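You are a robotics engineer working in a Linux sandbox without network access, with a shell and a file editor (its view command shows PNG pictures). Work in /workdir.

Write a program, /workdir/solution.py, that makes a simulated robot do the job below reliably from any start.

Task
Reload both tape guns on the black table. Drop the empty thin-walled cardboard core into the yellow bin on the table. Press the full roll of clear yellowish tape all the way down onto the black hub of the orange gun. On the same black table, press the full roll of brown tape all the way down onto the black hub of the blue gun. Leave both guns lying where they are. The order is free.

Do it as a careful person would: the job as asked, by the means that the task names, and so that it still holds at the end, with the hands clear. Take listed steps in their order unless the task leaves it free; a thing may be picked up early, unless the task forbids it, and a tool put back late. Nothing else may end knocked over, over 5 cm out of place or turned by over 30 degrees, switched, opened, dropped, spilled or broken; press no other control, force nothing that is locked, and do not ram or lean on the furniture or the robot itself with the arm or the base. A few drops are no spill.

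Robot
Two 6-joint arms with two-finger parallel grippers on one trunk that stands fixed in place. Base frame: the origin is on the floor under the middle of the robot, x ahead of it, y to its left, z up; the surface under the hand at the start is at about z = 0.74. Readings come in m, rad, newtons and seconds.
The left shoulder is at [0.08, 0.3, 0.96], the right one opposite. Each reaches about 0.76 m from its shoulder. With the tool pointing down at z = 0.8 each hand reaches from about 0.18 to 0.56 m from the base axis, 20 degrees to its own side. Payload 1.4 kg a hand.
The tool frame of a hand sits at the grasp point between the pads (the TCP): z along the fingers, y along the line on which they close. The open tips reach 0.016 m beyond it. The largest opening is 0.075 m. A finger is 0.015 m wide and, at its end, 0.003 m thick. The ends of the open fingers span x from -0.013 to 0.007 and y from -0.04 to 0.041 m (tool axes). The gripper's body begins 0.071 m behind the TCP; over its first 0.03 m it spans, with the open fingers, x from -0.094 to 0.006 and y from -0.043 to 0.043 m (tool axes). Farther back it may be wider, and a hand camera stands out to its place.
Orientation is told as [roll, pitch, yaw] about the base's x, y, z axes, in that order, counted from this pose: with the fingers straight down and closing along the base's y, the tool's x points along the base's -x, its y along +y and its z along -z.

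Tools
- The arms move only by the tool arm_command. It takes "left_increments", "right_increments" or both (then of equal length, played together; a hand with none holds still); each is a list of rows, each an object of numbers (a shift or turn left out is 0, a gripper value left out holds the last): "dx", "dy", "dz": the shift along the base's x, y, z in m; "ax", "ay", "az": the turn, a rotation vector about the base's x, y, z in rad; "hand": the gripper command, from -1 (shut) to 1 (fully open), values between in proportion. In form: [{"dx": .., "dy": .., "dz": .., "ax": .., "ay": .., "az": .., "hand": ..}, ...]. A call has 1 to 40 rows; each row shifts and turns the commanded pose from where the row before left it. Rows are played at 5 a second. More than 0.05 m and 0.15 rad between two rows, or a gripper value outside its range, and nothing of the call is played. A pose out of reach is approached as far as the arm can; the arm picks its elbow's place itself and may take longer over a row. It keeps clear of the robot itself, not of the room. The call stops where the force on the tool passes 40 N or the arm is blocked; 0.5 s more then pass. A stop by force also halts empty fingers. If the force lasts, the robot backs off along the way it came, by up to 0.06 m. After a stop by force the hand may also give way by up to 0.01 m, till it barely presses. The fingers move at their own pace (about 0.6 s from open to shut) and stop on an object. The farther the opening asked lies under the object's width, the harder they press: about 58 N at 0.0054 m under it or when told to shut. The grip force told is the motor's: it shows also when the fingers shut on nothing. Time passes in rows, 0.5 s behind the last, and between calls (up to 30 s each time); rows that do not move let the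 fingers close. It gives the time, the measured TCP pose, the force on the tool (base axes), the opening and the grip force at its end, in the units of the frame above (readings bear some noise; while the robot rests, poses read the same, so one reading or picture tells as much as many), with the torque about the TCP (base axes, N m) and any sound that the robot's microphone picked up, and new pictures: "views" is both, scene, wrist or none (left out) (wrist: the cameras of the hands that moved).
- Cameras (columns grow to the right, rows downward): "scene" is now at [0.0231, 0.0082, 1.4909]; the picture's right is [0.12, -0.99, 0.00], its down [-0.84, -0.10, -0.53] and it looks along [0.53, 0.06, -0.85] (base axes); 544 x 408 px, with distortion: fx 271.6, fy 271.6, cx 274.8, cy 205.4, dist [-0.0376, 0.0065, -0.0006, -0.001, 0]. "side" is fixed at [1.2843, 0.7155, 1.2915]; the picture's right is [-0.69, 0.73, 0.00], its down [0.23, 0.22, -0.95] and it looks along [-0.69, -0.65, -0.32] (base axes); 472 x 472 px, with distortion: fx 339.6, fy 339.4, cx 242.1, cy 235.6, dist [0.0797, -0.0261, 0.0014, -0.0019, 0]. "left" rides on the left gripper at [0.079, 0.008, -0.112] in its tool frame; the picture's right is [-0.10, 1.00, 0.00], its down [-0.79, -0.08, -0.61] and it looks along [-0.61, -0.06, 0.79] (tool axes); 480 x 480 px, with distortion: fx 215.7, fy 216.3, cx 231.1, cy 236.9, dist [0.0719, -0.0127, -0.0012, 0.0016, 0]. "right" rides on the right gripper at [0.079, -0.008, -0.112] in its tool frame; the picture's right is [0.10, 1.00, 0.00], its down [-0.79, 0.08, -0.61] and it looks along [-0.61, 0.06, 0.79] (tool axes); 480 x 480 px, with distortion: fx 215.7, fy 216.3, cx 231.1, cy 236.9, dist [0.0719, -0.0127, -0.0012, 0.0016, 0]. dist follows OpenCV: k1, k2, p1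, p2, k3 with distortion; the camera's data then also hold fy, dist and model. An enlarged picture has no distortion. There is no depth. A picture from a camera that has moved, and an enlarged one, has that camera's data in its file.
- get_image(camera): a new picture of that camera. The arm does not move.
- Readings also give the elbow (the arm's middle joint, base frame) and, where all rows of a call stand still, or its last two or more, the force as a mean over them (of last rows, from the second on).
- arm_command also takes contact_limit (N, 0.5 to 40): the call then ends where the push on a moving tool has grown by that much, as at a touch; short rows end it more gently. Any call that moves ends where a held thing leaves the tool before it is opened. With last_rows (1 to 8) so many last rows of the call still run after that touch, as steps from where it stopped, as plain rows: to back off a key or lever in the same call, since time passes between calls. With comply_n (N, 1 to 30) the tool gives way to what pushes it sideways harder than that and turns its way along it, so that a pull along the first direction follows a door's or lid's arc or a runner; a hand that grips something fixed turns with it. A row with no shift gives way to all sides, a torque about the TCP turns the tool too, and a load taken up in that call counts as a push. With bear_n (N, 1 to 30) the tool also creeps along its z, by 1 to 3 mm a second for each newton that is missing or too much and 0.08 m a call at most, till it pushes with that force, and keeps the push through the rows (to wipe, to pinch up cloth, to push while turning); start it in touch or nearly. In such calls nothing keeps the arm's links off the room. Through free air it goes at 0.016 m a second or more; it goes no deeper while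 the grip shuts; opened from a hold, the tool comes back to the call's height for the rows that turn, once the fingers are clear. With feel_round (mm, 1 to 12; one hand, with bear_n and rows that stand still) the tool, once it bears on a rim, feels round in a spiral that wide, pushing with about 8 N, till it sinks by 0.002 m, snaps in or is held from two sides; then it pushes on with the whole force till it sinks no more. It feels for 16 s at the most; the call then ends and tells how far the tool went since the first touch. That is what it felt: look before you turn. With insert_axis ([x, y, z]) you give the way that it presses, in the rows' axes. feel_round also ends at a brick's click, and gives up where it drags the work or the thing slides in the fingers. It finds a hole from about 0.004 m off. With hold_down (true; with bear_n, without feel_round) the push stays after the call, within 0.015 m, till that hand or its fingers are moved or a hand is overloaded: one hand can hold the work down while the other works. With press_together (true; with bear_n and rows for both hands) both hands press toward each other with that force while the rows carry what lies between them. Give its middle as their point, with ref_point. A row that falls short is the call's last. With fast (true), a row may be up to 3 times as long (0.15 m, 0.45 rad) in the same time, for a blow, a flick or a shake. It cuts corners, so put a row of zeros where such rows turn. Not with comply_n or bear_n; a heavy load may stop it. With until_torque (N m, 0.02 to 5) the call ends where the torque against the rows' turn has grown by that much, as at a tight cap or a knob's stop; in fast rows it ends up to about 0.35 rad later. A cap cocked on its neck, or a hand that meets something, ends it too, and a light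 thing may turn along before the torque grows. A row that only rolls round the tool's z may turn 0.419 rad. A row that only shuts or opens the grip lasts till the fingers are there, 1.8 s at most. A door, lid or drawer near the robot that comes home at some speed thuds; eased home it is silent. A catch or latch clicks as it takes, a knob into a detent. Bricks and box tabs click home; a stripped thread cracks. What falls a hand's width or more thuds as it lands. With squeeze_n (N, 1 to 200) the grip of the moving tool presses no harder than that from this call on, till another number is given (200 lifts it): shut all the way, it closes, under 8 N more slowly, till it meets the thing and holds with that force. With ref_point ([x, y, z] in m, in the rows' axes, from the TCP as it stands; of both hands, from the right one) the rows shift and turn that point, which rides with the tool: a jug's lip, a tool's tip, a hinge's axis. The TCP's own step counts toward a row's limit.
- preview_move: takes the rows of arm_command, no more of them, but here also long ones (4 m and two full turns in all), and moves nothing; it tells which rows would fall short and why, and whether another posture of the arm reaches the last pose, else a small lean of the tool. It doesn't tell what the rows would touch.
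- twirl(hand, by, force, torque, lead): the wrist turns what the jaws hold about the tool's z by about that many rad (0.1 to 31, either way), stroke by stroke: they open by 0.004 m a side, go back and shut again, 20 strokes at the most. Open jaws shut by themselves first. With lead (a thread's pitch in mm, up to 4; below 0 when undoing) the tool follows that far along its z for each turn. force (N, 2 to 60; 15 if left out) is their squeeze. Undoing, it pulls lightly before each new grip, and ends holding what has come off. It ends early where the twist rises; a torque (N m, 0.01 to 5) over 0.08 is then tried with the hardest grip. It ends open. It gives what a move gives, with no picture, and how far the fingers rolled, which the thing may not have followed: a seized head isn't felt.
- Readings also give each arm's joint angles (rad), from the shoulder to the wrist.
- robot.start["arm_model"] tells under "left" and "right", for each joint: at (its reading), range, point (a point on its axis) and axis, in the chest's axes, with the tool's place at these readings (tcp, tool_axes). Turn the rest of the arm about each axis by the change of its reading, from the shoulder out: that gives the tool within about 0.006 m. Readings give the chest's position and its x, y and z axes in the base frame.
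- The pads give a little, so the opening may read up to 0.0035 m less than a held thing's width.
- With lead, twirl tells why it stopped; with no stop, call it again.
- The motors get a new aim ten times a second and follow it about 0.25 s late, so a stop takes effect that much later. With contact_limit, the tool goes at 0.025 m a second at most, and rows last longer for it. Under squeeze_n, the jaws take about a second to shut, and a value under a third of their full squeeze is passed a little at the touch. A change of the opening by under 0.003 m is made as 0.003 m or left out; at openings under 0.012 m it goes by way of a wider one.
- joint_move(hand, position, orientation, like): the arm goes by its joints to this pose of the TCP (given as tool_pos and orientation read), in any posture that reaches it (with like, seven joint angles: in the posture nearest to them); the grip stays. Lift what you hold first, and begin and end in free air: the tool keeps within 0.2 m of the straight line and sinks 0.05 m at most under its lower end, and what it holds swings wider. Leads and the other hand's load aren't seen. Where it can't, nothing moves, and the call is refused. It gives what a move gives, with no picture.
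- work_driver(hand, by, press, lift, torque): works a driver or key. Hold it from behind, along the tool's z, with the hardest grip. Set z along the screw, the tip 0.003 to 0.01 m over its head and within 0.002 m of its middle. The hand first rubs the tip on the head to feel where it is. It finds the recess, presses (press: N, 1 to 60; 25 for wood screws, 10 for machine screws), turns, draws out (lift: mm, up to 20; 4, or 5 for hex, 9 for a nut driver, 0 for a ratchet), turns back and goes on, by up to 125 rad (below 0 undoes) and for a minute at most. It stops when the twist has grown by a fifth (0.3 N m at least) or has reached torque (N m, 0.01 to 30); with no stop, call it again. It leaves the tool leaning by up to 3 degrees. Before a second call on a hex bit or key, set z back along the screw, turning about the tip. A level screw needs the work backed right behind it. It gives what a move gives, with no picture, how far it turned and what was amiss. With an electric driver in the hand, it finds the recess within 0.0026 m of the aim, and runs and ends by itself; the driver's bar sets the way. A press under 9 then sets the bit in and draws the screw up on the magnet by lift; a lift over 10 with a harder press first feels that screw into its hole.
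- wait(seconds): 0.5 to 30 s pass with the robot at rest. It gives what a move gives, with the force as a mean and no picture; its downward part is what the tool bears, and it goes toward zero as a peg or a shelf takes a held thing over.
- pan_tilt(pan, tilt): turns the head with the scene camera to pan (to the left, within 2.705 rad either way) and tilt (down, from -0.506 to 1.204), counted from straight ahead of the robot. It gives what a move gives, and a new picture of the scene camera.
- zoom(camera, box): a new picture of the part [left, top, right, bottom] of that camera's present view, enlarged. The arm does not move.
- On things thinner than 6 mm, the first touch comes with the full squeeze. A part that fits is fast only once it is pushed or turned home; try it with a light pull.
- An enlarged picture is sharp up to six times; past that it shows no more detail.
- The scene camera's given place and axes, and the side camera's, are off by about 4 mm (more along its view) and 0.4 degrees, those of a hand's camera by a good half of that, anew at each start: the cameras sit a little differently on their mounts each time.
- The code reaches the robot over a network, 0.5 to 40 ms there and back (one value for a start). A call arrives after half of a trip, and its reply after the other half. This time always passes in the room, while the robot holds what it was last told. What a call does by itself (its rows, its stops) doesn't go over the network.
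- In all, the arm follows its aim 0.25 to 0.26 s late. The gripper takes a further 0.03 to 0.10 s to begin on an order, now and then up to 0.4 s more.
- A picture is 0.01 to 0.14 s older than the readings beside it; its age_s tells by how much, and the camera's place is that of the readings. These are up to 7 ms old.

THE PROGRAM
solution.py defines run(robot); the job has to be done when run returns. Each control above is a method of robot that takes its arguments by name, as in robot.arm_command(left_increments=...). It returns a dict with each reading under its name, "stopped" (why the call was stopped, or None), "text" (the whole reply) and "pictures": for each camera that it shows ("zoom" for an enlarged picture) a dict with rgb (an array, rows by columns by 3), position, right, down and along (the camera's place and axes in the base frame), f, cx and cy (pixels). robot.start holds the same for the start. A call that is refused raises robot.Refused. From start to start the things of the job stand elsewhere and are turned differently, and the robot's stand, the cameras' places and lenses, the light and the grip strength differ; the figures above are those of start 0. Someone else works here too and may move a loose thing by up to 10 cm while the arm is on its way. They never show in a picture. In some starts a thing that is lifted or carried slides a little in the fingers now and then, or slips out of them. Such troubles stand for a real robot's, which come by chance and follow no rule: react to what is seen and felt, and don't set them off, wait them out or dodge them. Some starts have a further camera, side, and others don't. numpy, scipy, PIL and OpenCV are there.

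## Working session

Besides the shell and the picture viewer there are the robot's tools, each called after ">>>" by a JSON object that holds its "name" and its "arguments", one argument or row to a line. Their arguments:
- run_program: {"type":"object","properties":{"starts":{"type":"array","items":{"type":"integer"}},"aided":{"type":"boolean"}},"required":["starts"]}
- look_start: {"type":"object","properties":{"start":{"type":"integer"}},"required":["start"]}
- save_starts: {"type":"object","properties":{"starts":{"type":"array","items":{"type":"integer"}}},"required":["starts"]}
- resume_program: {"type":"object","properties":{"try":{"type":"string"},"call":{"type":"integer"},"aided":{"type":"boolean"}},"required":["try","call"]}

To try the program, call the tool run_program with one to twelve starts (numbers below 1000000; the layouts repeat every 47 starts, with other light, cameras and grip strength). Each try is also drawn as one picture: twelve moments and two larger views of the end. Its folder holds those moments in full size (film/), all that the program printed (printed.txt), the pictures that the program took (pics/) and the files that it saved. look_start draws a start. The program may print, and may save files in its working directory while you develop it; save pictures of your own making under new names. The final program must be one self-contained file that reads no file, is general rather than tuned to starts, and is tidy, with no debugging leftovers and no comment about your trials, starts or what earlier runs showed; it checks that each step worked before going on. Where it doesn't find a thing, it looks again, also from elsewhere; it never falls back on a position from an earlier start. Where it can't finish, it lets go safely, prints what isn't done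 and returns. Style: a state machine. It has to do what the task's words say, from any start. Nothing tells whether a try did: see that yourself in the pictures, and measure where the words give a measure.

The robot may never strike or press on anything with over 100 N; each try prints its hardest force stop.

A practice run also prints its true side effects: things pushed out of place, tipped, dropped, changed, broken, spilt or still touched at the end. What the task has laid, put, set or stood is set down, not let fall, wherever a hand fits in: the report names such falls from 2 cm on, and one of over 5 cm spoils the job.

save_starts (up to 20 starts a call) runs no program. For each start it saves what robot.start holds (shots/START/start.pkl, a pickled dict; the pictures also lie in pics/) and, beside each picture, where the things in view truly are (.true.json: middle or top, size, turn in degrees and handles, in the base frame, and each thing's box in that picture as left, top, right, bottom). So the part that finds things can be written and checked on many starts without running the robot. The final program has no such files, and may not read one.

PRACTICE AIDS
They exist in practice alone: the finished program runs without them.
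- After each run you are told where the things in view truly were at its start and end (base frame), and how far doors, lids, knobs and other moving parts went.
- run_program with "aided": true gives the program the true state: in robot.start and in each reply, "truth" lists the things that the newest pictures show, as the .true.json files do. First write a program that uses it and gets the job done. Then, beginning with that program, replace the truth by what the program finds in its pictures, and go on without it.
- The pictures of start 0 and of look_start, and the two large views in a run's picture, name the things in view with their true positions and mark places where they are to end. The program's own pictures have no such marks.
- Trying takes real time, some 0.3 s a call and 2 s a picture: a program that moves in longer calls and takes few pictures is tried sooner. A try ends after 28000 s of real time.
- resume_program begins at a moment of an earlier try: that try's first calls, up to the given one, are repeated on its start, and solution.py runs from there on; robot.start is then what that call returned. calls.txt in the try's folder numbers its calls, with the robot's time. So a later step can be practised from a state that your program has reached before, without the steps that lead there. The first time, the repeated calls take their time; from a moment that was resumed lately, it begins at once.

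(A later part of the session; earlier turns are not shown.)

```bash
cd /workdir && cat src/a_base.py src/c_things.py
```

```text
"""Reload two tape guns and drop the spent core into the bin.

The core and the two rolls are all "tubes": each is found by the bright cardboard rim at its
upper end and is taken by its wall. The head camera finds the things and guides each roll
onto its hub; the hand cameras guide the grasps and the pressing. The job is a state machine
that surveys the table after each step and picks the next one from what it sees:

    SURVEY -> CHOOSE -> APPROACH -> GRASP -> DROP            -> SURVEY    (core into the bin)
                                          -> ALIGN -> MOUNT  -> SURVEY    (roll onto its hub)
                                          -> STAND           -> SURVEY    (to a handier place)
                     -> PRESS                                -> SURVEY    (roll all the way down)
                     -> END

A step whose check fails leads to RECOVER, which sets down what is held and clears the hand.
"""
from collections import Counter
from dataclasses import dataclass, field
from enum import Enum, auto

import cv2
import numpy as np
from scipy.ndimage import map_coordinates, maximum_filter
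from scipy.optimize import least_squares, minimize
from scipy.spatial.transform import Rotation, Slerp

# Sizes of the things, in metres.
TABLE = 0.740                                   # height of the table's top
TUBE_HEIGHT = 0.072
BORE, CARD = 0.0384, 0.0421                     # inner and outer radius of the cardboard
RADIUS = {"core": CARD, "clear": 0.058, "brown": 0.056}
TAPE_EDGE, TAPE_INSET = 0.0579, 0.0006          # a full roll's outer edge: radius, depth under the rim
SEAT, HUB_TOP, KNOB_TOP = 0.0063, 0.072, 0.0893  # heights of a gun's parts over the table
ON_HUB = HUB_TOP - 0.005                        # a roll whose foot is lower has the hub in its bore
BIN_SIZE = np.array([0.235, 0.150, 0.125])
GUN_OF = {"clear": "orange", "brown": "blue"}

# Openings of the gripper: the widest, and the play beside a wall when taking it and letting it go.
OPEN = 0.075
GRASP_PLAY = 0.026
RELEASE_PLAY = 0.016
DROP_OPENING = 0.03

# The tilts from which a roll counts as askew, and as lying on its side.
ASKEW, LYING = 0.38, 1.2

# The least scores at which a knob, the bin and a fallen roll count as found.
KNOB_MATCH = 0.58
BIN_MATCH = 1.7
ROLL_MATCH = 1.1

UP = np.array([0.0, 0.0, 1.0])
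FINGERS_DOWN = np.diag([-1.0, 1.0, -1.0])


# ---------------------------------------------------------------- geometry

def wall(kind):
    """The thickness of a tube's wall."""
    return RADIUS[kind] - BORE


def unit(v):
    return v / np.maximum(np.linalg.norm(v, axis=-1, keepdims=True), 1e-12)


def turn(vector):
    return Rotation.from_rotvec(vector).as_matrix()


def turn_vector(matrix):
    return Rotation.from_matrix(matrix).as_rotvec()


def turn_onto(a, b):
    """The smallest rotation that takes the unit vector a to b."""
    return turn(unit(np.cross(a, b)) * angle_between(a, b))


def angle_between(a, b):
    return float(np.arctan2(np.linalg.norm(np.cross(a, b)), a @ b))


def flat(v):
    return np.asarray(v) * [1.0, 1.0, 0.0]


def gap_xy(a, b):
    return float(np.linalg.norm(flat(a - b)))


def heading(angle):
    angle = np.asarray(angle, float)
    return np.stack([np.cos(angle), np.sin(angle), np.zeros_like(angle)], -1)


def bearing(v):
    return float(np.arctan2(v[1], v[0]))


def spokes(normal, count):
    """Unit vectors evenly spread round a normal."""
    return heading(np.arange(count) * 2 * np.pi / count) @ turn_onto(UP, normal).T


def grid(*axes):
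    return np.stack(np.meshgrid(*axes, indexing="ij"), -1)


def span(half, step):
    """Evenly spaced values from -half to half."""
    count = int(round(half / step))
    return np.arange(-count, count + 1) * step


def peaks(score, apart, count):
    """Indices of the highest local maxima of an array."""
    found = np.argwhere((score == maximum_filter(score, apart)) & (score > 0))
    return [tuple(i) for i in sorted(found, key=lambda i: -score[tuple(i)])[:count]]


def polish(score, start, steps):
    """The local maximum of a score near a start, and the score there."""
    simplex = np.vstack([start, start + np.diag(steps)])
    options = dict(initial_simplex=simplex, xatol=steps[0] / 15, fatol=1e-3, maxfev=30 * len(start))
    result = minimize(lambda x: -score(x), start, method="Nelder-Mead", options=options)
    return result.x, -result.fun

def tube_kind(view, rim):
    """Tell the tubes apart by what lies just outside the cardboard."""
    out = spokes(rim.normal, 48)
    card = np.median(view.colours(rim.centre + (BORE + CARD) / 2 * out), axis=0)
    wound = view.colours(rim.centre + 0.049 * out) / np.maximum(card, 1)
    red, green, _ = np.median(wound, axis=0)
    if np.quantile(wound[:, 0], 0.35) < 0.36:
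        return "core"
    return "brown" if red > 1.08 * green else "clear"


def paint(rgb, colour):
    """How much each pixel is of a gun's or the bin's colour, from 0 to 1."""
    red, green, blue = np.moveaxis(rgb, -1, 0)
    if colour == "orange":
        share = (red - 1.2 * green) / (red + 25) / 0.3
    elif colour == "blue":
        share = ((blue - red) / (blue + 40) - 0.25) / 0.25 * (green > 0.3 * blue)
    else:
        share = ((np.minimum(red, green) - blue) / (np.maximum(red, green) + 25) - 0.3) / 0.3
    return np.clip(share, 0, 1).astype(np.float32)


def gun_guesses(view, places, colour):
    """Those of a grid of places round which most of a gun's colour shows."""
    step = abs(places[1, 0, 0] - places[0, 0, 0])
    colours = view.colours(places)
    bright = np.clip(colours.max(-1) / 150, 0, 1)
    score = blur(paint(colours, colour) * bright, 0.04 / step)
    return [places[i] for i in peaks(score - 0.01, int(0.12 / step), 3)]


def knob_pattern(lean, step):
    """A hub's top as seen on the plane of its knob; lean is the shift per unit of depth."""
    xy = grid(span(0.045, step), span(0.045, step))

    def disc(radius, depth):
        return np.linalg.norm(xy - lean * depth, axis=-1) < radius

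    nut, washer = disc(0.0055, -0.002), disc(0.0078, 0.0)
    knob = np.any([disc(0.0113, depth) for depth in np.linspace(0, 0.011, 6)], axis=0)
    mask = (disc(0.026, 0.017) | disc(0.0135, 0.0)).astype(np.float32)
    colour = (knob & ~washer & ~nut).astype(np.float32)
    white = np.maximum(nut, 0.4 * washer).astype(np.float32)
    return blur(colour, 0.0007 / step), blur(white, 0.0007 / step), mask


def find_knob(view, around, within, colour):
    """The middle of a hub's knob on the level of `around`, and how well it matches."""
    step = 0.0005 if within < 0.05 else 0.001
    sight = view.position - around
    pattern, white, mask = knob_pattern(sight[:2] / sight[2], step)
    offsets = span(within + 0.045, step)
    places = around + grid(offsets, offsets, [0.0])[:, :, 0]
    colours = view.colours(places)

    def match(image, template):
        image = image + 0.02 * (np.indices(image.shape).sum(0) % 2).astype(np.float32)
        return np.nan_to_num(cv2.matchTemplate(image, template, cv2.TM_CCOEFF_NORMED, mask=mask))

    score = (match(paint(colours, colour), pattern) + match(colours.min(-1) / 255, white)) / 2
    row, column = np.unravel_index(score.argmax(), score.shape)
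    return places[row + len(mask) // 2, column + len(mask) // 2], float(score.max())


def gun_heading(view, hub, colour):
    """Which way a gun lies: the turn that best lays its painted parts on its colour."""
    handle = [(x, 0.27 * x - 0.027 + side, 0.055) for x in np.linspace(0.11, 0.2, 7) for side in (-0.013, 0.013)]
    head = [(x, y, 0.082) for x in (0.025, 0.035, 0.06, 0.07) for y in (-0.092, -0.108)]
    plate = [(x, y, 0.003) for x in (0.03, 0.05) for y in (-0.05, -0.07)]
    parts = np.array(handle + head + plate)
    painted = blur(paint(view.rgb, colour), 0.004 / view.pixel_size(hub))
    angles = np.radians(np.arange(0.0, 360.0, 2.0))
    return max(angles, key=lambda a: view.sample(painted, hub + parts @ turn(a * UP).T).mean())


class BinFinder:
    """Scores poses (x, y, turn) of the bin against a picture. Its x runs from its low end to its high end."""

    # Corners: the four at the top, the four at the bottom, the two of the low end's edge.
    CORNERS = np.array([(x * (BIN_SIZE[0] / 2 - inset), y * (BIN_SIZE[1] / 2 - inset), z)
                        for z, inset, count in ((BIN_SIZE[2], 0.001, 4), (0.0, 0.006, 4), (0.068, 0.003, 2))
                        for x, y in [(-1, -1), (-1, 1), (1, 1), (1, -1)][:count]])
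    WALLS = np.array([(8, 9, 5, 4), (1, 2, 6, 5), (2, 3, 7, 6), (3, 0, 4, 7)])
    OUTWARD = np.array([(-1, 0, 0), (0, 1, 0), (1, 0, 0), (0, -1, 0)])

    def __init__(self, view):
        self.view = view
        red, green, blue = np.moveaxis(view.rgb, -1, 0)
        self.yellow = np.clip((np.log((np.minimum(red, green) + 6) / (blue + 6)) - 0.25) / 0.4, 0, 1)
        self.vivid = np.clip((np.minimum(red, green) - blue) / 100, 0, 1)

    def corners(self, pose):
        """The pixels of the bin's corners."""
        return self.view.project(Placed(np.r_[pose[:2], TABLE], pose[2]).to_base(self.CORNERS))

    def patch_score(self, pose, yellow):
        """Yellow within the silhouette, less what yellow lies just outside it."""
        pixels = self.corners(pose)
        margin = max(int(0.12 * np.ptp(pixels, axis=0).min()), 1)
        low = np.clip(pixels.min(0).astype(int) - margin - 1, 0, self.view.size - 2)
        high = np.clip(pixels.max(0).astype(int) + margin + 2, low + 2, self.view.size)
        yellow = yellow[low[1]:high[1], low[0]:high[0]]
        inside = np.zeros(yellow.shape, np.uint8)
        for face in [*self.WALLS, (4, 5, 6, 7)]:
            cv2.fillConvexPoly(inside, np.round((pixels[list(face)] - low) * 16).astype(np.int32), 1, shift=4)
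        around = cv2.dilate(inside, np.ones((2 * margin + 1,) * 2, np.uint8)) - inside
        return cv2.mean(yellow, inside)[0] - cv2.mean(yellow, around)[0]

    def edge_score(self, pose, image, reach):
        """The share of the bin's visible edges that the picture shows."""
        sight = Placed(np.r_[pose[:2], TABLE], pose[2]).to_own(self.view.position)
        facing = self.OUTWARD @ sight > abs(self.OUTWARD) @ BIN_SIZE / 2
        edges = [*self.WALLS[:, :2], (0, 8), (1, 9), *self.WALLS[facing, 2:]]
        edges += [self.WALLS[i, [0, 3]] for i in range(4) if facing[i] or facing[i - 1]]
        ends = self.corners(pose)[np.array(edges)]
        along = ends[:, 1] - ends[:, 0]
        across = unit(along[:, ::-1] * [1, -1]) * reach
        points = ends[:, None, 0] + along[:, None] * np.linspace(0.06, 0.94, 14)[:, None]
        left, right = points + across[:, None], points - across[:, None]
        step = sum(abs(self.view.at_pixels(channel, left) - self.view.at_pixels(channel, right)) for channel in image)
        return float(np.average(np.tanh(step / 0.25).mean(1), weights=np.linalg.norm(along, axis=1) + 1e-6))

    def guesses(self, places):
        """Those of a grid of places at which a bin-sized patch of vivid yellow shows."""
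        step = abs(places[1, 0, 0] - places[0, 0, 0])
        yellow = self.view.sample(self.vivid, places)
        score = blur(yellow, 0.05 / step) - 0.8 * blur(yellow, 0.13 / step)
        return [places[i] for i in peaks(score, int(0.12 / step), 4)]

    def fit(self, around):
        """The best pose near a place, and its score."""
        def patch(pose):
            return self.patch_score(pose, self.yellow)

        def patch_and_edges(width):
            sigma = max(width / self.view.pixel_size(around), 0.7)
            image = [blur(np.log(self.view.rgb[..., i] + 25), sigma) for i in (0, 2)]
            return lambda pose: patch(pose) + self.edge_score(pose, image, 1.5 * sigma)

        coarse, fine = patch_and_edges(0.005), patch_and_edges(0.001)
        step = np.array([0.001, 0.001, 0.008])
        rough = [polish(patch, np.r_[around[:2], angle], 30 * step) for angle in np.arange(8) * np.pi / 4]
        rough.sort(key=lambda fit: -fit[1])
        poses = [pose + [0, 0, flip] for pose, _ in rough[:3] for flip in (0, np.pi)]
        fits = [polish(fine, polish(coarse, pose, 10 * step)[0], 3 * step) for pose in poses]
        pose, score = max(fits, key=lambda fit: fit[1])
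        return pose, score + self.patch_score(pose, self.vivid)


class RollFinder:
    """Scores poses of a full roll, however it has fallen, against a picture."""

    def __init__(self, view, kind):
        self.view = view
        red, green, blue = np.log(np.moveaxis(view.rgb, -1, 0) + 6)
        brown = np.clip((red - green - 0.03) / 0.1, 0, 1)
        self.tape = np.clip((red - blue) / 0.3, 0, 1) * (brown if kind == "brown" else 1 - brown)

    def edges(self, middle, normal, grow):
        """Points round the silhouette and round the bore's near end, of a roll grown by some metres."""
        sight = unit(self.view.position - middle)
        normal = normal * np.sign(normal @ sight)
        ring, side = spokes(normal, 36), unit(np.cross(normal, sight))
        out = np.vstack([ring, np.repeat([side, -side], 7, 0)])
        along = np.multiply.outer(np.r_[-np.sign(ring @ sight), np.tile(span(0.9, 0.3), 2)], normal)
        return (middle + (TAPE_EDGE + grow) * out + (TUBE_HEIGHT / 2 + grow) * along,
                middle + (BORE + grow) * ring + TUBE_HEIGHT / 2 * normal)

    def guesses(self, places):
        """Those of a grid of places at which a roll-sized patch of the tape's colour shows."""
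        step = abs(places[1, 0, 0] - places[0, 0, 0])
        tape = self.view.sample(self.tape, places)
        return [places[i] for i in peaks(blur(tape, 0.03 / step) - blur(tape, 0.08 / step) - 0.1, int(0.1 / step), 5)]

    def fit(self, around):
        """The upper rim of the best pose near a place, and its score."""
        frame = turn_onto(UP, unit(self.view.position - around))

        def pose(x):
            return around + frame @ (x[:3] * [1, 1, 2]), frame @ turn(np.r_[20 * x[3:], 0]) @ UP

        def scorer(width):
            sigma = max(width / self.view.pixel_size(around), 0.7)
            tape, grey = blur(self.tape, sigma), blur(np.log(self.view.rgb[..., 1] + 15), sigma)

            def score(x):
                inner, outer = (self.edges(*pose(x), grow * width) for grow in (-1.5, 1.5))
                step = self.view.sample(grey, np.vstack(inner)) - self.view.sample(grey, np.vstack(outer))
                contrast = self.view.sample(tape, inner[0]) - self.view.sample(tape, outer[0])
                return contrast.mean() + np.tanh(abs(step) / 0.3).mean()
            return score

        starts = [np.r_[0, 0, 0, 0.05 * way[:2]] for way in spokes(UP, 8)]
        for width in (0.005, 0.0025, 0.001):
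            rating = scorer(width)
            fits = sorted((polish(rating, x, np.full(5, 2.4 * width)) for x in starts), key=lambda fit: -fit[1])
            starts = [x * [1, 1, 1, mirror, mirror] for x, _ in fits[:3] for mirror in (1, -1)]
        x, score = fits[0]
        middle, normal = pose(x)
        normal = normal * np.sign(normal[2])
        return Rim(middle + TUBE_HEIGHT / 2 * normal, normal), score
```

```bash
cd /workdir && cat src/b_vision.py src/d_arm.py
```

```text
# ---------------------------------------------------------------- seeing

class View:
    """A picture together with its camera."""

    def __init__(self, picture):
        self.rgb = np.asarray(picture["rgb"], np.float32)
        self.white = self.rgb.min(axis=2)
        self.size = np.array(self.white.shape[::-1])
        self.position = np.array(picture["position"], float)
        axes = np.array([picture["right"], picture["down"], picture["along"]], float).T
        self.axes = Rotation.from_matrix(axes).as_matrix()
        self.focal = np.array([picture["f"], picture.get("fy", picture["f"])], float)
        self.middle = np.array([picture["cx"], picture["cy"]], float)
        self.dist = np.array(picture.get("dist", np.zeros(5)), float)

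    def project(self, points):
        """The pixels at which points of the base frame show."""
        local = (np.asarray(points, float) - self.position) @ self.axes
        depth = np.maximum(local[..., 2], 1e-3)
        x, y = (np.clip(local[..., i] / depth, -1.8, 1.8) for i in (0, 1))
        k1, k2, p1, p2, k3 = self.dist
        r = x * x + y * y
        gain = 1 + r * (k1 + r * (k2 + r * k3))
        bent = np.stack([x * gain + 2 * p1 * x * y + p2 * (r + 2 * x * x),
                         y * gain + p1 * (r + 2 * y * y) + 2 * p2 * x * y], -1)
        return bent * self.focal + self.middle

    def shows(self, points, margin=0):
        pixels = self.project(points)
        return ((pixels >= margin) & (pixels <= self.size - 1 - margin)).all(-1)

    def pixel_size(self, point):
        """How many metres a pixel spans at a point."""
        return float((point - self.position) @ self.axes[:, 2] / self.focal[0])

    def at_pixels(self, image, pixels, mode="nearest"):
        return map_coordinates(image, [pixels[..., 1], pixels[..., 0]], order=1, mode=mode)

    def sample(self, image, points):
        return self.at_pixels(image, self.project(points), "constant")

    def colours_at(self, pixels):
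        return np.stack([self.at_pixels(self.rgb[..., i], pixels, "constant") for i in range(3)], -1)

    def colours(self, points):
        return self.colours_at(self.project(points))


def blur(image, sigma):
    return cv2.GaussianBlur(image, (0, 0), sigma)


@dataclass
class Rim:
    """The bright cardboard circle at a tube's end; support is the share of it that was seen."""
    centre: np.ndarray
    normal: np.ndarray
    support: float = 1.0

    @property
    def tilt(self):
        return angle_between(self.normal, UP)

    @property
    def foot(self):
        return self.centre - TUBE_HEIGHT * self.normal

    @property
    def low(self):
        """Whether the tube stands upright on the table, or hardly above it."""
        return self.tilt < 0.04 and abs(self.foot[2] - TABLE) < 0.02

    def crowds(self, gun):
        """Whether the tube is perched or has fallen so near to a gun's hub that it may hide or shift it."""
        return not self.low and gap_xy(self.foot, gun.foot) < 0.15


def ridge_image(view, sigma):
    """Thin bright lines, relative to their surroundings."""
    wide = blur(view.white, 3 * sigma)
    return np.clip((blur(view.white, sigma) - wide) / (wide + 20), -0.3, 0.3)


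def rim_guesses(view, places, normal, sigma, apart, count):
    """Those of a grid of places round which a rim-sized bright circle shows best."""
    ridge = ridge_image(view, sigma)
    circle = (BORE + CARD) / 2 * spokes(normal, 32)
    score = sum(view.sample(ridge, places + offset) for offset in circle) / len(circle)
    return [places[i] for i in peaks(score, apart, count)]


def crossings(pixels, reach, strength):
    """Where a strength peaks along the normals of a closed curve: whether it does, the pixels, the normals."""
    across = unit((np.roll(pixels, -1, 0) - np.roll(pixels, 1, 0))[:, ::-1] * [1, -1])
    shifts = span(reach, 0.25)
    values, least = strength(pixels[:, None] + across[:, None] * shifts[:, None], across[:, None])
    rows, best = np.arange(len(values)), values.argmax(1)
    seen = (best > 0) & (best < len(shifts) - 1)
    best = np.clip(best, 1, len(shifts) - 2)
    before, top, after = (values[rows, best + i] for i in (-1, 0, 1))
    shift = shifts[best] + 0.125 * (before - after) / np.minimum(before - 2 * top + after, -1e-6)
    return seen & (top > least[rows, best]), pixels + across * shift[:, None], across


def card_band(view, centre, out, reach):
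    """Where the cardboard band lies round a supposed rim: brighter than the bore, and unlike what is outside."""
    inner, outer = view.project(centre + BORE * out), view.project(centre + CARD * out)

    def strength(pixels, across):
        width = ((outer - inner)[:, None] * across).sum(-1, keepdims=True)
        half, outward = np.maximum(abs(width) / 2, 1.0), np.sign(width) * across
        bore, first, last, beyond = (view.colours_at(pixels + offset * outward)
                                     for offset in (-half - 0.9, 0.9 - half, half - 0.9, half + 0.9))
        rise, fall = first.min(-1) - bore.min(-1), last.min(-1) - beyond.min(-1)
        fall = np.maximum(fall, 0.25 * np.linalg.norm(last - beyond, axis=-1) * (half[..., 0] > 1.7))
        return np.sqrt(np.maximum(rise, 0) * fall), 5 + 0.07 * first.min(-1)

    return crossings((inner + outer) / 2, reach, strength)


def colour_edge(view, circle, reach):
    """Where the colour changes most round a supposed circle."""
    def strength(pixels, across):
        a, b = (view.colours_at(pixels + side * across) for side in (-1.2, 1.2))
        return np.linalg.norm(a - b, axis=-1), 8 + 0.04 * np.linalg.norm(a + b, axis=-1)

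    return crossings(view.project(circle), reach, strength)


def refine_rim(view, centre, normal, full):
    """Fit a rim's place and tilt; of a full roll, the outer edges of the tape are fitted as well."""
    frame = turn_onto(UP, normal)
    out = spokes(normal, 90)
    near = out @ unit(view.position - centre) > 0.05
    band = (CARD - BORE) / view.pixel_size(centre)
    circles = [((BORE + CARD) / 2 * out, True)]
    if full:
        circles.append((TAPE_EDGE * out - TAPE_INSET * normal, True))
        circles.append((TAPE_EDGE * out - (TUBE_HEIGHT - TAPE_INSET) * normal, near))
    points = np.concatenate([circle for circle, _ in circles])
    visible = np.concatenate([np.broadcast_to(shown, len(out)) for _, shown in circles])
    state = np.zeros(5)

    def pose(x):
        return centre + x[:3] * 0.01, turn(frame[:, :2] @ x[3:] * 0.12)

    for reach in (max(1.3 * band, 5), max(0.8 * band, 3.5), 3, 2):
        place, tilt = pose(state)
        found = [card_band(view, place, out @ tilt.T, reach)]
        found += [colour_edge(view, place + circle @ tilt.T, reach) for circle, _ in circles[1:]]
        seen, pixels, across = map(np.concatenate, zip(*found))
        seen &= visible
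        if seen[:len(out)].sum() < 20:
            return None

        def misses(x):
            place, tilt = pose(x)
            off = (view.project(place + points[seen] @ tilt.T) - pixels[seen]) * across[seen]
            return np.r_[off.sum(1), 0.1 * x[:3], 0.3 * x[3:]]

        fit = least_squares(misses, state, loss="cauchy", f_scale=reach / 6, max_nfev=20)
        state = fit.x
    place, tilt = pose(state)
    return Rim(place, tilt @ normal, float((abs(fit.fun[:-5]) < 0.6).sum() / visible.sum()))


def find_rim(view, centre, normal=UP, within=0.02, least=0.4, full=False, lean=0.0):
    """The best rim near a supposed one, or None; with lean, tilts that far from the supposed one are tried too."""
    frame = turn_onto(UP, unit(centre - view.position))
    layers = span(within, 0.04 * np.linalg.norm(centre - view.position))
    places = centre + grid(span(within, 0.0015), span(within, 0.0015), layers) @ frame.T
    sigma = max(0.0013 / view.pixel_size(centre), 1.0)
    tilts = [normal]
    if lean:
        tilts += [*unit(normal + 0.5 * lean * spokes(normal, 6)), *unit(normal + lean * spokes(normal, 10))]
    best = None
    for tilt in tilts:
        guesses = rim_guesses(view, places, tilt, sigma, 3, 3)
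        guesses += rim_guesses(view, places[:, :, len(layers) // 2], tilt, sigma, 3, 1)
        for guess in guesses:
            rim = refine_rim(view, guess, tilt, full)
            if rim is None or np.linalg.norm(rim.centre - centre) >= 2 * within:
                continue
            if rim.support > 0.7:
                return rim
            if rim.support >= (best.support if best else least):
                best = rim
        if best and best.support > 0.55:
            break
    return best

# ---------------------------------------------------------------- the arms

CAMERA = np.array([0.079, 0.0, -0.112])         # the hand camera, in the tool's axes
TIP = np.array([0.007, 0.0, 0.016])             # the fingertips' leading corner, likewise


class Setback(Exception):
    """A step did not go as planned."""


def tool_axes(yaw, pitch):
    """Tool axes for fingers that close level and lean forward by pitch along a heading."""
    yaw, pitch = np.broadcast_arrays(yaw, pitch)
    ahead, cos, sin = heading(yaw), np.cos(pitch)[..., None], np.sin(pitch)[..., None]
    return np.stack([-cos * ahead - sin * UP, np.cross(UP, ahead), sin * ahead - cos * UP], -1)


def apply(axes, vector):
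    return (axes @ np.asarray(vector)[..., None])[..., 0]


class Linkage:
    """Closed-form kinematics of an arm, in the angles swing, shoulder, elbow, bend, lean, roll."""

    def __init__(self, model, chest):
        joints = [0, 1, 3, 4, 5, 6]
        point = np.array(model["point"])[joints] + chest
        axis = unit(np.array(model["axis"])[joints])
        tcp, axes = np.array(model["tcp"]) + chest, np.array(model["tool_axes"]).T
        wrist = point[5] + axis[5] * ((point[4] - point[5]) @ axis[5])
        self.base = np.array([point[0, 0], point[0, 1], point[1, 2]])
        self.offset = gap_xy(point[1], point[0])
        self.upper, self.fore, self.link = np.linalg.norm(np.diff([*point[1:4], wrist], axis=0), axis=1)
        self.wrist = (wrist - tcp) @ axes
        now = self.angles(tcp, axes)
        sense = []
        for i in range(6):
            nudge = turn(0.01 * axis[i])
            sense.append(np.sign(self.angles(point[i] + nudge @ (tcp - point[i]), nudge @ axes)[i] - now[i]))
        ranges = np.array(model["range"])[joints] - np.array(model["at"])[joints, None]
        self.low, self.high = np.sort(now[:, None] + np.array(sense)[:, None] * ranges, axis=1).T
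        self.low[2] = max(self.low[2], 0.25)

    def angles(self, position, axes):
        """The angles that put the tool at a pose."""
        wrist = position + apply(axes, self.wrist) - self.base
        swing = np.arctan2(wrist[..., 1], wrist[..., 0])
        ahead, fingers = heading(swing), axes[..., 2]
        pitch = np.arctan2((fingers * ahead).sum(-1), -fingers[..., 2])
        lean = np.arcsin(np.clip((fingers * np.cross(UP, ahead)).sum(-1), -1, 1))
        out = np.hypot(wrist[..., 0], wrist[..., 1]) - self.offset - self.link * np.sin(pitch)
        rise = wrist[..., 2] + self.link * np.cos(pitch)
        cosine = (out ** 2 + rise ** 2 - self.upper ** 2 - self.fore ** 2) / (2 * self.upper * self.fore)
        elbow = np.arccos(np.clip(cosine, -1, 1)) - np.maximum(cosine - 1, 0)
        shoulder = np.arctan2(out, rise) - np.arctan2(self.fore * np.sin(elbow), self.upper + self.fore * np.cos(elbow))
        back = tool_axes(swing, pitch)[..., 0]
        roll = np.arctan2((axes[..., 0] * np.cross(fingers, back)).sum(-1), (axes[..., 0] * back).sum(-1))
        return np.stack([swing, shoulder, elbow, np.pi - pitch - shoulder - elbow, lean, roll], -1)

    def joints(self, angles):
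        """Places of the shoulder, the elbow, the forearm's end and the wrist."""
        ahead = heading(angles[..., 0])
        slopes = np.cumsum(angles[..., 1:4], -1)[..., None]
        lengths = np.array([self.upper, self.fore, self.link])[:, None]
        links = lengths * (np.sin(slopes) * ahead[..., None, :] + np.cos(slopes) * UP)
        shoulder = (self.base + self.offset * ahead)[..., None, :]
        return np.concatenate([shoulder, shoulder + np.cumsum(links, -2)], -2)

    def pose(self, angles):
        """The tool's pose at these angles."""
        level = tool_axes(angles[..., 0], np.pi - angles[..., 1:4].sum(-1))
        axes = level @ Rotation.from_euler("XZ", angles[..., 4:] * [-1, 1]).as_matrix()
        return self.joints(angles)[..., 3, :] - apply(axes, self.wrist), axes

    def slack(self, position, axes):
        """How far the joint nearest to its end is from it; below zero the pose is out of reach."""
        angles = self.angles(position, axes)
        return np.minimum(angles - self.low, self.high - angles).min(-1)

    def nearest(self, position, axes):
        """The pose itself or, where that is out of reach, one close to it."""
        if self.slack(position, axes) >= 0:
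            return position, axes
        angles = self.angles(position, axes)
        angles[1:4] += np.array([-0.5, 1.0, -0.5]) * max(self.low[2] - angles[2], 0)
        return self.pose(np.clip(angles, self.low, self.high))


@dataclass
class Load:
    """A tube in the fingers: its rim's centre and normal in the tool's axes."""
    kind: str
    centre: np.ndarray
    normal: np.ndarray

    @property
    def in_sight(self):
        """Whether the hand camera stands far enough above the rim to measure it."""
        return (CAMERA - self.centre) @ self.normal > 0.03

    @property
    def depth(self):
        """How far the fingertips reach into the tube."""
        return (self.centre - TIP) @ self.normal

    def rim(self, position, axes):
        return Rim(position + apply(axes, self.centre), apply(axes, self.normal))

    def balls(self):
        """Balls (x, y, z, radius) that fill the tube, in the tool's axes."""
        out, size = spokes(self.normal, 12), 0.012
        top, bottom = (self.centre - depth * self.normal for depth in (size, TUBE_HEIGHT - size))
        ring = (RADIUS[self.kind] - size) * out
        rings = [top + ring, bottom + ring, bottom + 0.02 * out[::3]]
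        return np.pad(np.concatenate(rings), ((0, 0), (0, 1)), constant_values=size)


def hand_balls(opening):
    """Balls (x, y, z, radius) that fill the gripper and its camera, in the tool's axes."""
    finger = [(0.003, 0.002, 0.012, 0.004), (-0.006, 0.002, 0.012, 0.004), (0.001, 0.004, -0.006, 0.006),
              (-0.014, 0.003, -0.006, 0.005), (-0.001, 0.008, -0.026, 0.009), (-0.024, 0.006, -0.026, 0.008),
              (-0.004, 0.012, -0.047, 0.012), (-0.04, 0.01, -0.047, 0.012), (-0.006, 0.016, -0.068, 0.014),
              (-0.045, 0.014, -0.068, 0.014), (-0.084, 0.008, -0.068, 0.011)]
    fingers = [(x, side * (opening / 2 + y), z, r) for side in (1, -1) for x, y, z, r in finger]
    body = [(x, y, -0.09, 0.022) for x in (-0.015, -0.045, -0.075) for y in (-0.024, 0.024)]
    wrist = [(-0.044, 0, -0.13, 0.034), (-0.044, 0, -0.17, 0.04)]
    camera = [(0.02, 0, -0.126, 0.01), (0.05, 0, -0.124, 0.01), (0.085, 0, -0.12, 0.026)]
    return np.array(fingers + body + wrist + camera)


class Arm:
    """One arm: what it was last told, what it reads, and its moves.

    The soft joints stop short of what they are told, so the arm keeps a lead (shift and turn)
    that it adds to its orders.
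    """

    def __init__(self, link, name):
        self.link, self.name = link, name
        self.linkage = Linkage(link.reply["arm_model"][name], np.array(link.reply["chest position"]))
        self.load = None
        self.opening = OPEN
        self.told = self.pose
        self.lead = np.zeros(6)
        outward = np.sign(self.linkage.base[1]) * 1.45
        aside = flat(self.linkage.base) + 0.26 * heading(outward) + (TABLE + 0.235) * UP
        self.rest = aside, tool_axes(outward, 0.0)

    @property
    def pose(self):
        reply = self.link.reply
        axes = Rotation.from_euler("xyz", reply[self.name + "_orientation"]).as_matrix() @ FINGERS_DOWN
        return np.array(reply[self.name + "_tool_pos"], float), axes

    @property
    def gap(self):
        return self.link.reply[self.name + "_finger_gap"]

    @property
    def push(self):
        """The upward force on the tool."""
        return self.link.reply[self.name + "_wrist_force"][2]

    @property
    def parked(self):
        return gap_xy(self.pose[0], self.rest[0]) < 0.05

    def pinches(self, kind):
        """Whether the fingers are shut on something as thick as that tube's wall."""
        return self.opening == 0 and max(wall(kind) - 0.005, 0.002) < self.gap < wall(kind) + 0.007

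    def balls(self, position, axes, opening, load=None):
        """The hand, and what it holds, as balls in the base frame."""
        local = hand_balls(opening) if load is None else np.vstack([hand_balls(opening), load.balls()])
        return position[..., None, :] + local[:, :3] @ np.swapaxes(axes, -1, -2), local[:, 3]

    def play(self, poses, opening=None, still=0):
        """Send the tool through the poses, a row each, then stand for some rows."""
        rows, (position, axes) = [], self.told
        for next_position, next_axes in (self.linkage.nearest(*pose) for pose in poses):
            step = np.r_[next_position - position, turn_vector(next_axes @ axes.T)]
            parts = int(max(np.linalg.norm(step[:3]) / 0.049, np.linalg.norm(step[3:]) / 0.148)) + 1
            rows += [dict(zip(("dx", "dy", "dz", "ax", "ay", "az"), map(float, step / parts))) for _ in range(parts)]
            position, axes = next_position, next_axes
        rows += [{"dx": 0.0} for _ in range(still)]
        if opening is not None:
            rows[0]["hand"] = float(np.clip(2 * opening / OPEN - 1, -1, 1))
            self.opening = opening
        for first in range(0, len(rows), 40):
            reply = self.link.call("arm_command", **{self.name + "_increments": rows[first:first + 40]})
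            if reply["stopped"] or "as far as the arm can" in reply["text"]:
                self.told, self.lead = self.pose, np.zeros(6)
                raise Setback(f"the {self.name} arm stopped: {reply['stopped'] or 'out of reach'}")
        self.told = position, axes

    def line(self, position, axes, pace=0.02, opening=None, still=1):
        """Tell the tool a straight way to a pose."""
        start, start_axes = self.told
        spin = turn_vector(axes @ start_axes.T)
        count = int(max(np.linalg.norm(position - start) / pace, np.linalg.norm(spin) / 0.08)) + 1
        shares = np.arange(1, count + 1) / count
        self.play([(start + (position - start) * s, turn(spin * s) @ start_axes) for s in shares], opening, still)

    def steer(self, position, axes, pace=0.012):
        """Move to a pose, leading the soft joints by what they fell short the last time."""
        self.line(position + self.lead[:3], turn(self.lead[3:]) @ axes, pace)
        return self.learn(position, axes)

    def settle(self, position, axes, within=0.003):
        """Steer to a pose again and again until the tool is there."""
        for _ in range(4):
            if abs(self.steer(position, axes)[:3]).max() < within:
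                break

    def learn(self, position, axes):
        """Add to the lead how far the tool is from a pose that it was to reach; gives that miss."""
        reached, reached_axes = self.pose
        miss = np.r_[position - reached, turn_vector(axes @ reached_axes.T)]
        limit = np.repeat([0.035, 0.1], 3)
        self.lead = np.clip(self.lead + miss, -limit, limit)
        return miss

    def take_lead(self):
        """Take the lead from what the tool is told now; gives the tool's pose."""
        self.lead = np.zeros(6)
        self.learn(*self.told)
        return self.pose

    def rise(self, height):
        """Go straight up, at first in short steps that hold the tool to its line."""
        position, axes = self.take_lead()
        for step in (0.01, 0.02, height):
            self.steer(position + step * UP, axes, pace=0.015)

    def push_down(self, distance, force):
        """Sink straight by a distance, or until the tool presses with a force; gives the distance left."""
        position, axes = self.take_lead()
        left, ordered, lift = distance, 0.0, self.lead[2]
        while left > 0.003:
            lag, strain = ordered - (distance - left), self.pose[0][2] - self.told[0][2]
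            if lag > 0.1 or strain > 0.06 or (lag > 0.012 and self.push > force):
                break
            ordered += min(left, 0.01)
            self.lead[2] = lift
            self.steer(position - ordered * UP, axes, pace=0.006)
            left = distance - (position[2] - self.pose[0][2])
        return left

    def relax(self):
        """Stop straining against what the tool rests on."""
        self.line(*self.pose)
        self.lead = np.zeros(6)

    def grip(self, opening):
        self.play([], opening, still=4)


class Link:
    """The robot, with its newest readings."""

    def __init__(self, robot):
        self.robot, self.reply = robot, robot.start

    def call(self, name, **arguments):
        try:
            reply = getattr(self.robot, name)(**arguments)
        except self.robot.Refused as refusal:
            raise Setback(f"{name} was refused: {refusal}") from refusal
        if "left_tool_pos" in reply:
            self.reply = reply
        return reply
```

```bash
cd /workdir && ls runs | tail -20; cat runs/032_start20/log.txt | cut -c1-220 | tail -40; cat dev_perch.py; cat dev_tail.py
```

```text
026_start3
026_start6
027_start0
027_start13
027_start21
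027_start3
028_start0
028_start3
029_start0
030_start0
031_start108
031_start13
031_start2
031_start6
032_start13
032_start2
032_start20
032_start33
032_start41
032_start6
      # 235 zoom scene
      # 236 zoom scene
      # 237 zoom scene
      # 238 zoom scene
      # 239 zoom scene
      # 240 pan_tilt {'pan': -0.6, 'tilt': 0.95}
      # 241 zoom scene
      # 242 zoom scene
      # 243 zoom scene
      # 244 zoom scene
      # 245 zoom scene
      # 246 zoom scene
      # 247 zoom scene
      # 248 zoom scene
      # 249 zoom scene
      # 250 pan_tilt {'pan': 0.0, 'tilt': 0.7}
      # 251 zoom scene
      # 252 zoom scene
      # 253 zoom scene
      # 254 zoom scene
      # 255 zoom scene
      # 256 zoom scene
      # 257 zoom scene
      # 258 zoom scene
      # 259 zoom scene
      # 260 pan_tilt {'pan': 0.0, 'tilt': 1.2}
      # 261 zoom scene
      # 262 zoom scene
      # 263 zoom scene
      # 264 zoom scene
      # 265 zoom scene
      # 266 zoom scene
      # 267 zoom scene
      # 268 zoom scene
      # 269 zoom scene
      # world {'core': ([845.8, -305.0, 815.4], np.float64(0.2)), 'brown': ([518.4, 268.0, 818.3], np.float64(0.2))} {'blue': [519.0, 267.5]} ([0.817, -0.289], 4)
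      # cpu 10.418
      # ===== CHOOSE brown
      # cpu 0.0
      # PRINT Not done: the clear roll is not pressed home on the orange gun.


# ---- dev wrapper
import pickle as _pk, time as _tm, traceback as _tb
np.set_printoptions(suppress=True, linewidth=200, precision=1)
_LOG = []
_F = []
_N = {'empty tape core': 'core', 'clear tape roll': 'clear', 'brown tape stock roll': 'brown', 'orange tape gun hub': 'Ohub',
      'blue tape gun hub': 'Bhub', 'parts bin': 'bin'}


_print = print


def print(*a):
    if str(a[0]).startswith('Not done'):
        _print(*a)
    note('PRINT', *a)


def note(*a):
    if not _F:
        _F.append(open('log.txt', 'w'))
    _print('      #', *[round(float(x), 3) if isinstance(x, (float, np.floating)) else x for x in a], file=_F[0], flush=True)


class _Proxy:
    def __init__(s, robot):
        s.robot, s.start, s.Refused, s.n, s.last = robot, robot.start, robot.Refused, 0, {}
        s.show(robot.start)

    def show(s, r):
        out = []
        for t in r.get('truth', []):
            if t['name'] in _N:
                v = (t.get('centre', t.get('top')), t.get('tilt'), t.get('yaw') if _N[t['name']] in ('Ohub', 'Bhub', 'bin') else None)
                if s.last.get(t['name']) != v:
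                    out.append('%s %s t%s y%s' % (_N[t['name']], *v))
                s.last[t['name']] = v
        if out:
            note('   TRUE', ' | '.join(out))

    def __getattr__(s, name):
        def call(**k):
            r = getattr(s.robot, name)(**k)
            s.n += 1
            _LOG.append((name, k, {a: b for a, b in r.items() if a != 'pictures'}))
            line = '%d %s' % (s.n, name)
            if name == 'arm_command':
                h = 'left' if 'left_increments' in k else 'right'
                line += ' %s n%d t%.1f pos%s gap %.4f F%s' % (h[0], len(k[h + '_increments']), r['time_s'], r[h + '_tool_pos'], r[h + '_finger_gap'], r[h + '_wrist_force'])
                extra = [l for l in r['text'].split('\n') if l.split(':')[0] not in r]
                if extra or r['stopped']:
                    line += ' !! %s %s' % (r['stopped'], extra)
            else:
                line += ' ' + str(k.get('camera', k))
            note(line)
            s.show(r)
            return r
        return call


def _wrap(name):
    f = getattr(Job, name)

    def g(self):
        t = _tm.process_time()
        note('=====', name.upper(), self.kind)
        try:
            r = f(self)
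        except Setback as e:
            note('SETBACK', e)
            raise
        if name == 'survey':
            w = self.world
            note('world', {k: (np.round(v.centre * 1000, 1).tolist(), round(np.degrees(v.tilt), 1)) for k, v in w.tubes.items()},
                 {k: np.round(v.foot[:2] * 1000, 1).tolist() for k, v in w.guns.items()}, w.bin and (np.round(w.bin.foot[:2], 3).tolist(), round(np.degrees(w.bin.heading))))
        if name == 'choose' and r is State.APPROACH:
            e = self.errand
            note('errand', self.kind, e.arm.name, 'pitch', round(np.degrees(np.arctan2(-e.load.normal[0], -e.load.normal[2]))), 'side', int(np.sign(e.load.centre[1])), 'yaw', round(np.degrees(bearing(np.cross(e.axes[:, 1], UP)))), 'cost', e.cost, e.goal, e.spot)
        note('cpu', _tm.process_time() - t)
        return r
    setattr(Job, name, g)


for _s in State:
    if _s is not State.END:
        _wrap(_s.name.lower())


def run(robot):
    try:
        Job(_Proxy(robot)).run()
    except Exception:
        note(_tb.format_exc())
        raise
    finally:
        _pk.dump(_LOG, open('log.pkl', 'wb'))


_mount = Job.mount
_dropped = set()


def _drop_over_hub(self):
    if self.kind in _dropped:
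        return _mount(self)
    _dropped.add(self.kind)
    rng = np.random.default_rng(int(abs(self.held.foot[0]) * 1e7) % 100000)
    arm = self.arm
    position, axes = arm.pose
    off = rng.uniform(0.008, 0.018) * heading(rng.uniform(0, 6.28)) + rng.uniform(0.012, 0.035) * UP
    note('HACK drop', self.kind, off * 1000)
    arm.steer(position + off, axes)
    arm.grip(wall(self.kind) + 0.02)
    arm.grip(0.0)
    raise Setback('hack drop')


Job.mount = _drop_over_hub


# ---- dev wrapper
import pickle as _pk, time as _tm, traceback as _tb
np.set_printoptions(suppress=True, linewidth=200, precision=1)
_LOG = []
_F = []
_N = {'empty tape core': 'core', 'clear tape roll': 'clear', 'brown tape stock roll': 'brown', 'orange tape gun hub': 'Ohub',
      'blue tape gun hub': 'Bhub', 'parts bin': 'bin'}


_print = print


def print(*a):
    if str(a[0]).startswith('Not done'):
        _print(*a)
    note('PRINT', *a)


def note(*a):
    if not _F:
        _F.append(open('log.txt', 'w'))
    _print('      #', *[round(float(x), 3) if isinstance(x, (float, np.floating)) else x for x in a], file=_F[0], flush=True)


class _Proxy:
    def __init__(s, robot):
        s.robot, s.start, s.Refused, s.n, s.last = robot, robot.start, robot.Refused, 0, {}
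        s.show(robot.start)

    def show(s, r):
        out = []
        for t in r.get('truth', []):
            if t['name'] in _N:
                v = (t.get('centre', t.get('top')), t.get('tilt'), t.get('yaw') if _N[t['name']] in ('Ohub', 'Bhub', 'bin') else None)
                if s.last.get(t['name']) != v:
                    out.append('%s %s t%s y%s' % (_N[t['name']], *v))
                s.last[t['name']] = v
        if out:
            note('   TRUE', ' | '.join(out))

    def __getattr__(s, name):
        def call(**k):
            r = getattr(s.robot, name)(**k)
            s.n += 1
            _LOG.append((name, k, {a: b for a, b in r.items() if a != 'pictures'}))
            line = '%d %s' % (s.n, name)
            if name == 'arm_command':
                h = 'left' if 'left_increments' in k else 'right'
                line += ' %s n%d t%.1f pos%s gap %.4f F%s' % (h[0], len(k[h + '_increments']), r['time_s'], r[h + '_tool_pos'], r[h + '_finger_gap'], r[h + '_wrist_force'])
                extra = [l for l in r['text'].split('\n') if l.split(':')[0] not in r]
                if extra or r['stopped']:
                    line += ' !! %s %s' % (r['stopped'], extra)
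            else:
                line += ' ' + str(k.get('camera', k))
            note(line)
            s.show(r)
            return r
        return call


def _wrap(name):
    f = getattr(Job, name)

    def g(self):
        t = _tm.process_time()
        note('=====', name.upper(), self.kind)
        try:
            r = f(self)
        except Setback as e:
            note('SETBACK', e)
            raise
        if name == 'survey':
            w = self.world
            note('world', {k: (np.round(v.centre * 1000, 1).tolist(), round(np.degrees(v.tilt), 1)) for k, v in w.tubes.items()},
                 {k: np.round(v.foot[:2] * 1000, 1).tolist() for k, v in w.guns.items()}, w.bin and (np.round(w.bin.foot[:2], 3).tolist(), round(np.degrees(w.bin.heading))))
        if name == 'choose' and r is State.APPROACH:
            e = self.errand
            note('errand', self.kind, e.arm.name, 'pitch', round(np.degrees(np.arctan2(-e.load.normal[0], -e.load.normal[2]))), 'side', int(np.sign(e.load.centre[1])), 'yaw', round(np.degrees(bearing(np.cross(e.axes[:, 1], UP)))), 'cost', e.cost, e.goal, e.spot)
        note('cpu', _tm.process_time() - t)
        return r
    setattr(Job, name, g)


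for _s in State:
    if _s is not State.END:
        _wrap(_s.name.lower())


def run(robot):
    try:
        Job(_Proxy(robot)).run()
    except Exception:
        note(_tb.format_exc())
        raise
    finally:
        _pk.dump(_LOG, open('log.pkl', 'wb'))
```

```bash
cd /workdir && grep -v "zoom scene\|arm_command\|cpu" runs/032_start20/log.txt | cut -c1-240 | tail -60
```

```text
      # bias [-12.5  -2.8  -8. ] [ 1.7  4.1 -0. ] 0.78
      # 124 get_image left
      # bias [-0.9  0.2  1.2] [ 1.8  4.2 -0. ] 0.719
      # 126 get_image left
      # bias [-0.1  0.2 -0.1] [ 1.8  4.3 -0. ] 0.565
      # miss [-0.4  0.2  0. ] [-2.   0.6 -4.9  5.3 14.2 -3.9]
      # ===== GRASP brown
      #    TRUE brown [0.362, 0.338, 0.776] t0 yNone
      #    TRUE brown [0.355, 0.336, 0.777] t1 yNone
      #    TRUE brown [0.351, 0.336, 0.791] t2 yNone
      #    TRUE brown [0.361, 0.338, 0.824] t0 yNone
      # 131 get_image left
      # load [ -6.6 -48.   -6.8] [-24.    0.8 -52. ] depth 25.738 0.529
      # ===== ALIGN brown
      # way 57.553 low 0.012 z 0.864 0.939 0.96 0.959 0.944
      #    TRUE brown [0.513, 0.278, 0.919] t2 yNone
      # 133 get_image scene
      # new paint blue 0 265
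      # 134 get_image left
      # load [ -6.1 -48.2  -6.7] [-24.1   0.9 -52. ] depth 25.349 0.614
      # align [  3.3   6.  142.9] [-1.3  1.2] 0.686
      #    TRUE brown [0.509, 0.269, 0.901] t1 yNone
      # align [ -1.5  -1.8 125. ] [0.2 0.2] 0.696
      #    TRUE brown [0.51, 0.269, 0.884] t0 yNone
      # align [ -1.2  -2.2 108.2] [-0.   0.3] 0.717
      #    TRUE brown [0.512, 0.27, 0.874] t0 yNone
      # align [ 0.5 -1.5 98.4] [0.2 0.1] 0.722
      #    TRUE brown [0.511, 0.271, 0.86] t0 yNone
      # align [-0.6  0.1 84.6] [-0.1 -0.2] 0.709
      # HACK drop brown [ 0.3 -8.  23.1]
      #    TRUE brown [0.508, 0.266, 0.871] t1 yNone
      #    TRUE brown [0.508, 0.272, 0.782] t0 yNone | Bhub [0.508, 0.271, 0.746] tNone y-90.0
      # PRINT Setback in MOUNT: hack drop.
      # ===== RECOVER brown
      # ===== SURVEY brown
      # way 126.897 low 0.0 z 0.968 0.983 0.983 0.975 0.975
      # 153 pan_tilt {'pan': 0.0, 'tilt': 0.95}
      # 164 pan_tilt {'pan': 0.6, 'tilt': 0.95}
      # 174 pan_tilt {'pan': -0.6, 'tilt': 0.95}
      # 184 pan_tilt {'pan': 0.0, 'tilt': 0.7}
      # 194 pan_tilt {'pan': 0.0, 'tilt': 1.2}
      # world {'core': ([846.2, -305.2, 815.2], np.float64(0.2)), 'brown': ([518.6, 268.0, 818.3], np.float64(0.1))} {'blue': [519.0, 267.5]} ([0.815, -0.289], 4)
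      # ===== CHOOSE brown
      # ===== PRESS brown
      # way 128.319 low 0.0 z 0.976 0.976 0.986 0.986 0.911
      # 205 get_image left
      # bias [-10.6   1.3  -7.5] [ 2.5  3.2 -0. ] 0.87
      # 207 get_image left
      # bias [-0.6 -0.   1.3] [ 2.5  3.2 -0. ] 0.848
      # pressed 17.7 [ 5.1 -1.   0.2]
      # ===== SURVEY brown
      # way 126.897 low 0.0 z 0.896 0.987 0.987 0.975 0.975
      # 219 pan_tilt {'pan': 0.0, 'tilt': 0.95}
      # 230 pan_tilt {'pan': 0.6, 'tilt': 0.95}
      # 240 pan_tilt {'pan': -0.6, 'tilt': 0.95}
      # 250 pan_tilt {'pan': 0.0, 'tilt': 0.7}
      # 260 pan_tilt {'pan': 0.0, 'tilt': 1.2}
      # world {'core': ([845.8, -305.0, 815.4], np.float64(0.2)), 'brown': ([518.4, 268.0, 818.3], np.float64(0.2))} {'blue': [519.0, 267.5]} ([0.817, -0.289], 4)
      # ===== CHOOSE brown
      # PRINT Not done: the clear roll is not pressed home on the orange gun.
```

```bash
cd /workdir && grep -v "zoom scene\|arm_command\|cpu" runs/032_start20/log.txt | cut -c1-240 | grep -n "world\|fallen\|HACK\|PRINT\|=====" | head -50
```

```text
2:      # ===== SURVEY None
6:      # world {'core': ([313.3, -7.0, 813.0], np.float64(0.2)), 'clear': ([475.6, -353.2, 811.9], np.float64(0.1)), 'brown': ([373.2, 336.9, 811.3], np.float64(0.1))} {'orange': [455.0, 19.0], 'blue': [521.0, 267.0]} ([0.811, -0.288], 364)
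7:      # ===== CHOOSE None
10:      # ===== APPROACH core
19:      # ===== GRASP core
26:      # ===== DROP core
37:      # ===== SURVEY core
42:      # world {'brown': ([373.2, 336.8, 811.3], np.float64(0.1)), 'clear': ([475.7, -353.3, 811.6], np.float64(0.1))} {'orange': [455.0, 18.5], 'blue': [521.0, 267.0]} ([0.815, -0.289], 364)
43:      # ===== CHOOSE core
46:      # ===== APPROACH clear
55:      # ===== GRASP clear
62:      # ===== ALIGN clear
78:      # HACK drop clear [-14.9  -5.4  12.6]
81:      # PRINT Setback in MOUNT: hack drop.
82:      # ===== RECOVER clear
83:      # ===== SURVEY clear
90:      # world {'brown': ([373.1, 336.8, 811.4], np.float64(0.2)), 'core': ([846.3, -305.2, 815.0], np.float64(0.2)), 'clear': ([768.2, -471.3, 795.1], np.float64(43.1))} {'blue': [521.0, 267.0]} ([0.816, -0.289], 4)
91:      # ===== CHOOSE clear
94:      # ===== APPROACH brown
103:      # ===== GRASP brown
110:      # ===== ALIGN brown
126:      # HACK drop brown [ 0.3 -8.  23.1]
129:      # PRINT Setback in MOUNT: hack drop.
130:      # ===== RECOVER brown
131:      # ===== SURVEY brown
138:      # world {'core': ([846.2, -305.2, 815.2], np.float64(0.2)), 'brown': ([518.6, 268.0, 818.3], np.float64(0.1))} {'blue': [519.0, 267.5]} ([0.815, -0.289], 4)
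139:      # ===== CHOOSE brown
140:      # ===== PRESS brown
147:      # ===== SURVEY brown
154:      # world {'core': ([845.8, -305.0, 815.4], np.float64(0.2)), 'brown': ([518.4, 268.0, 818.3], np.float64(0.2))} {'blue': [519.0, 267.5]} ([0.817, -0.289], 4)
155:      # ===== CHOOSE brown
156:      # PRINT Not done: the clear roll is not pressed home on the orange gun.
```

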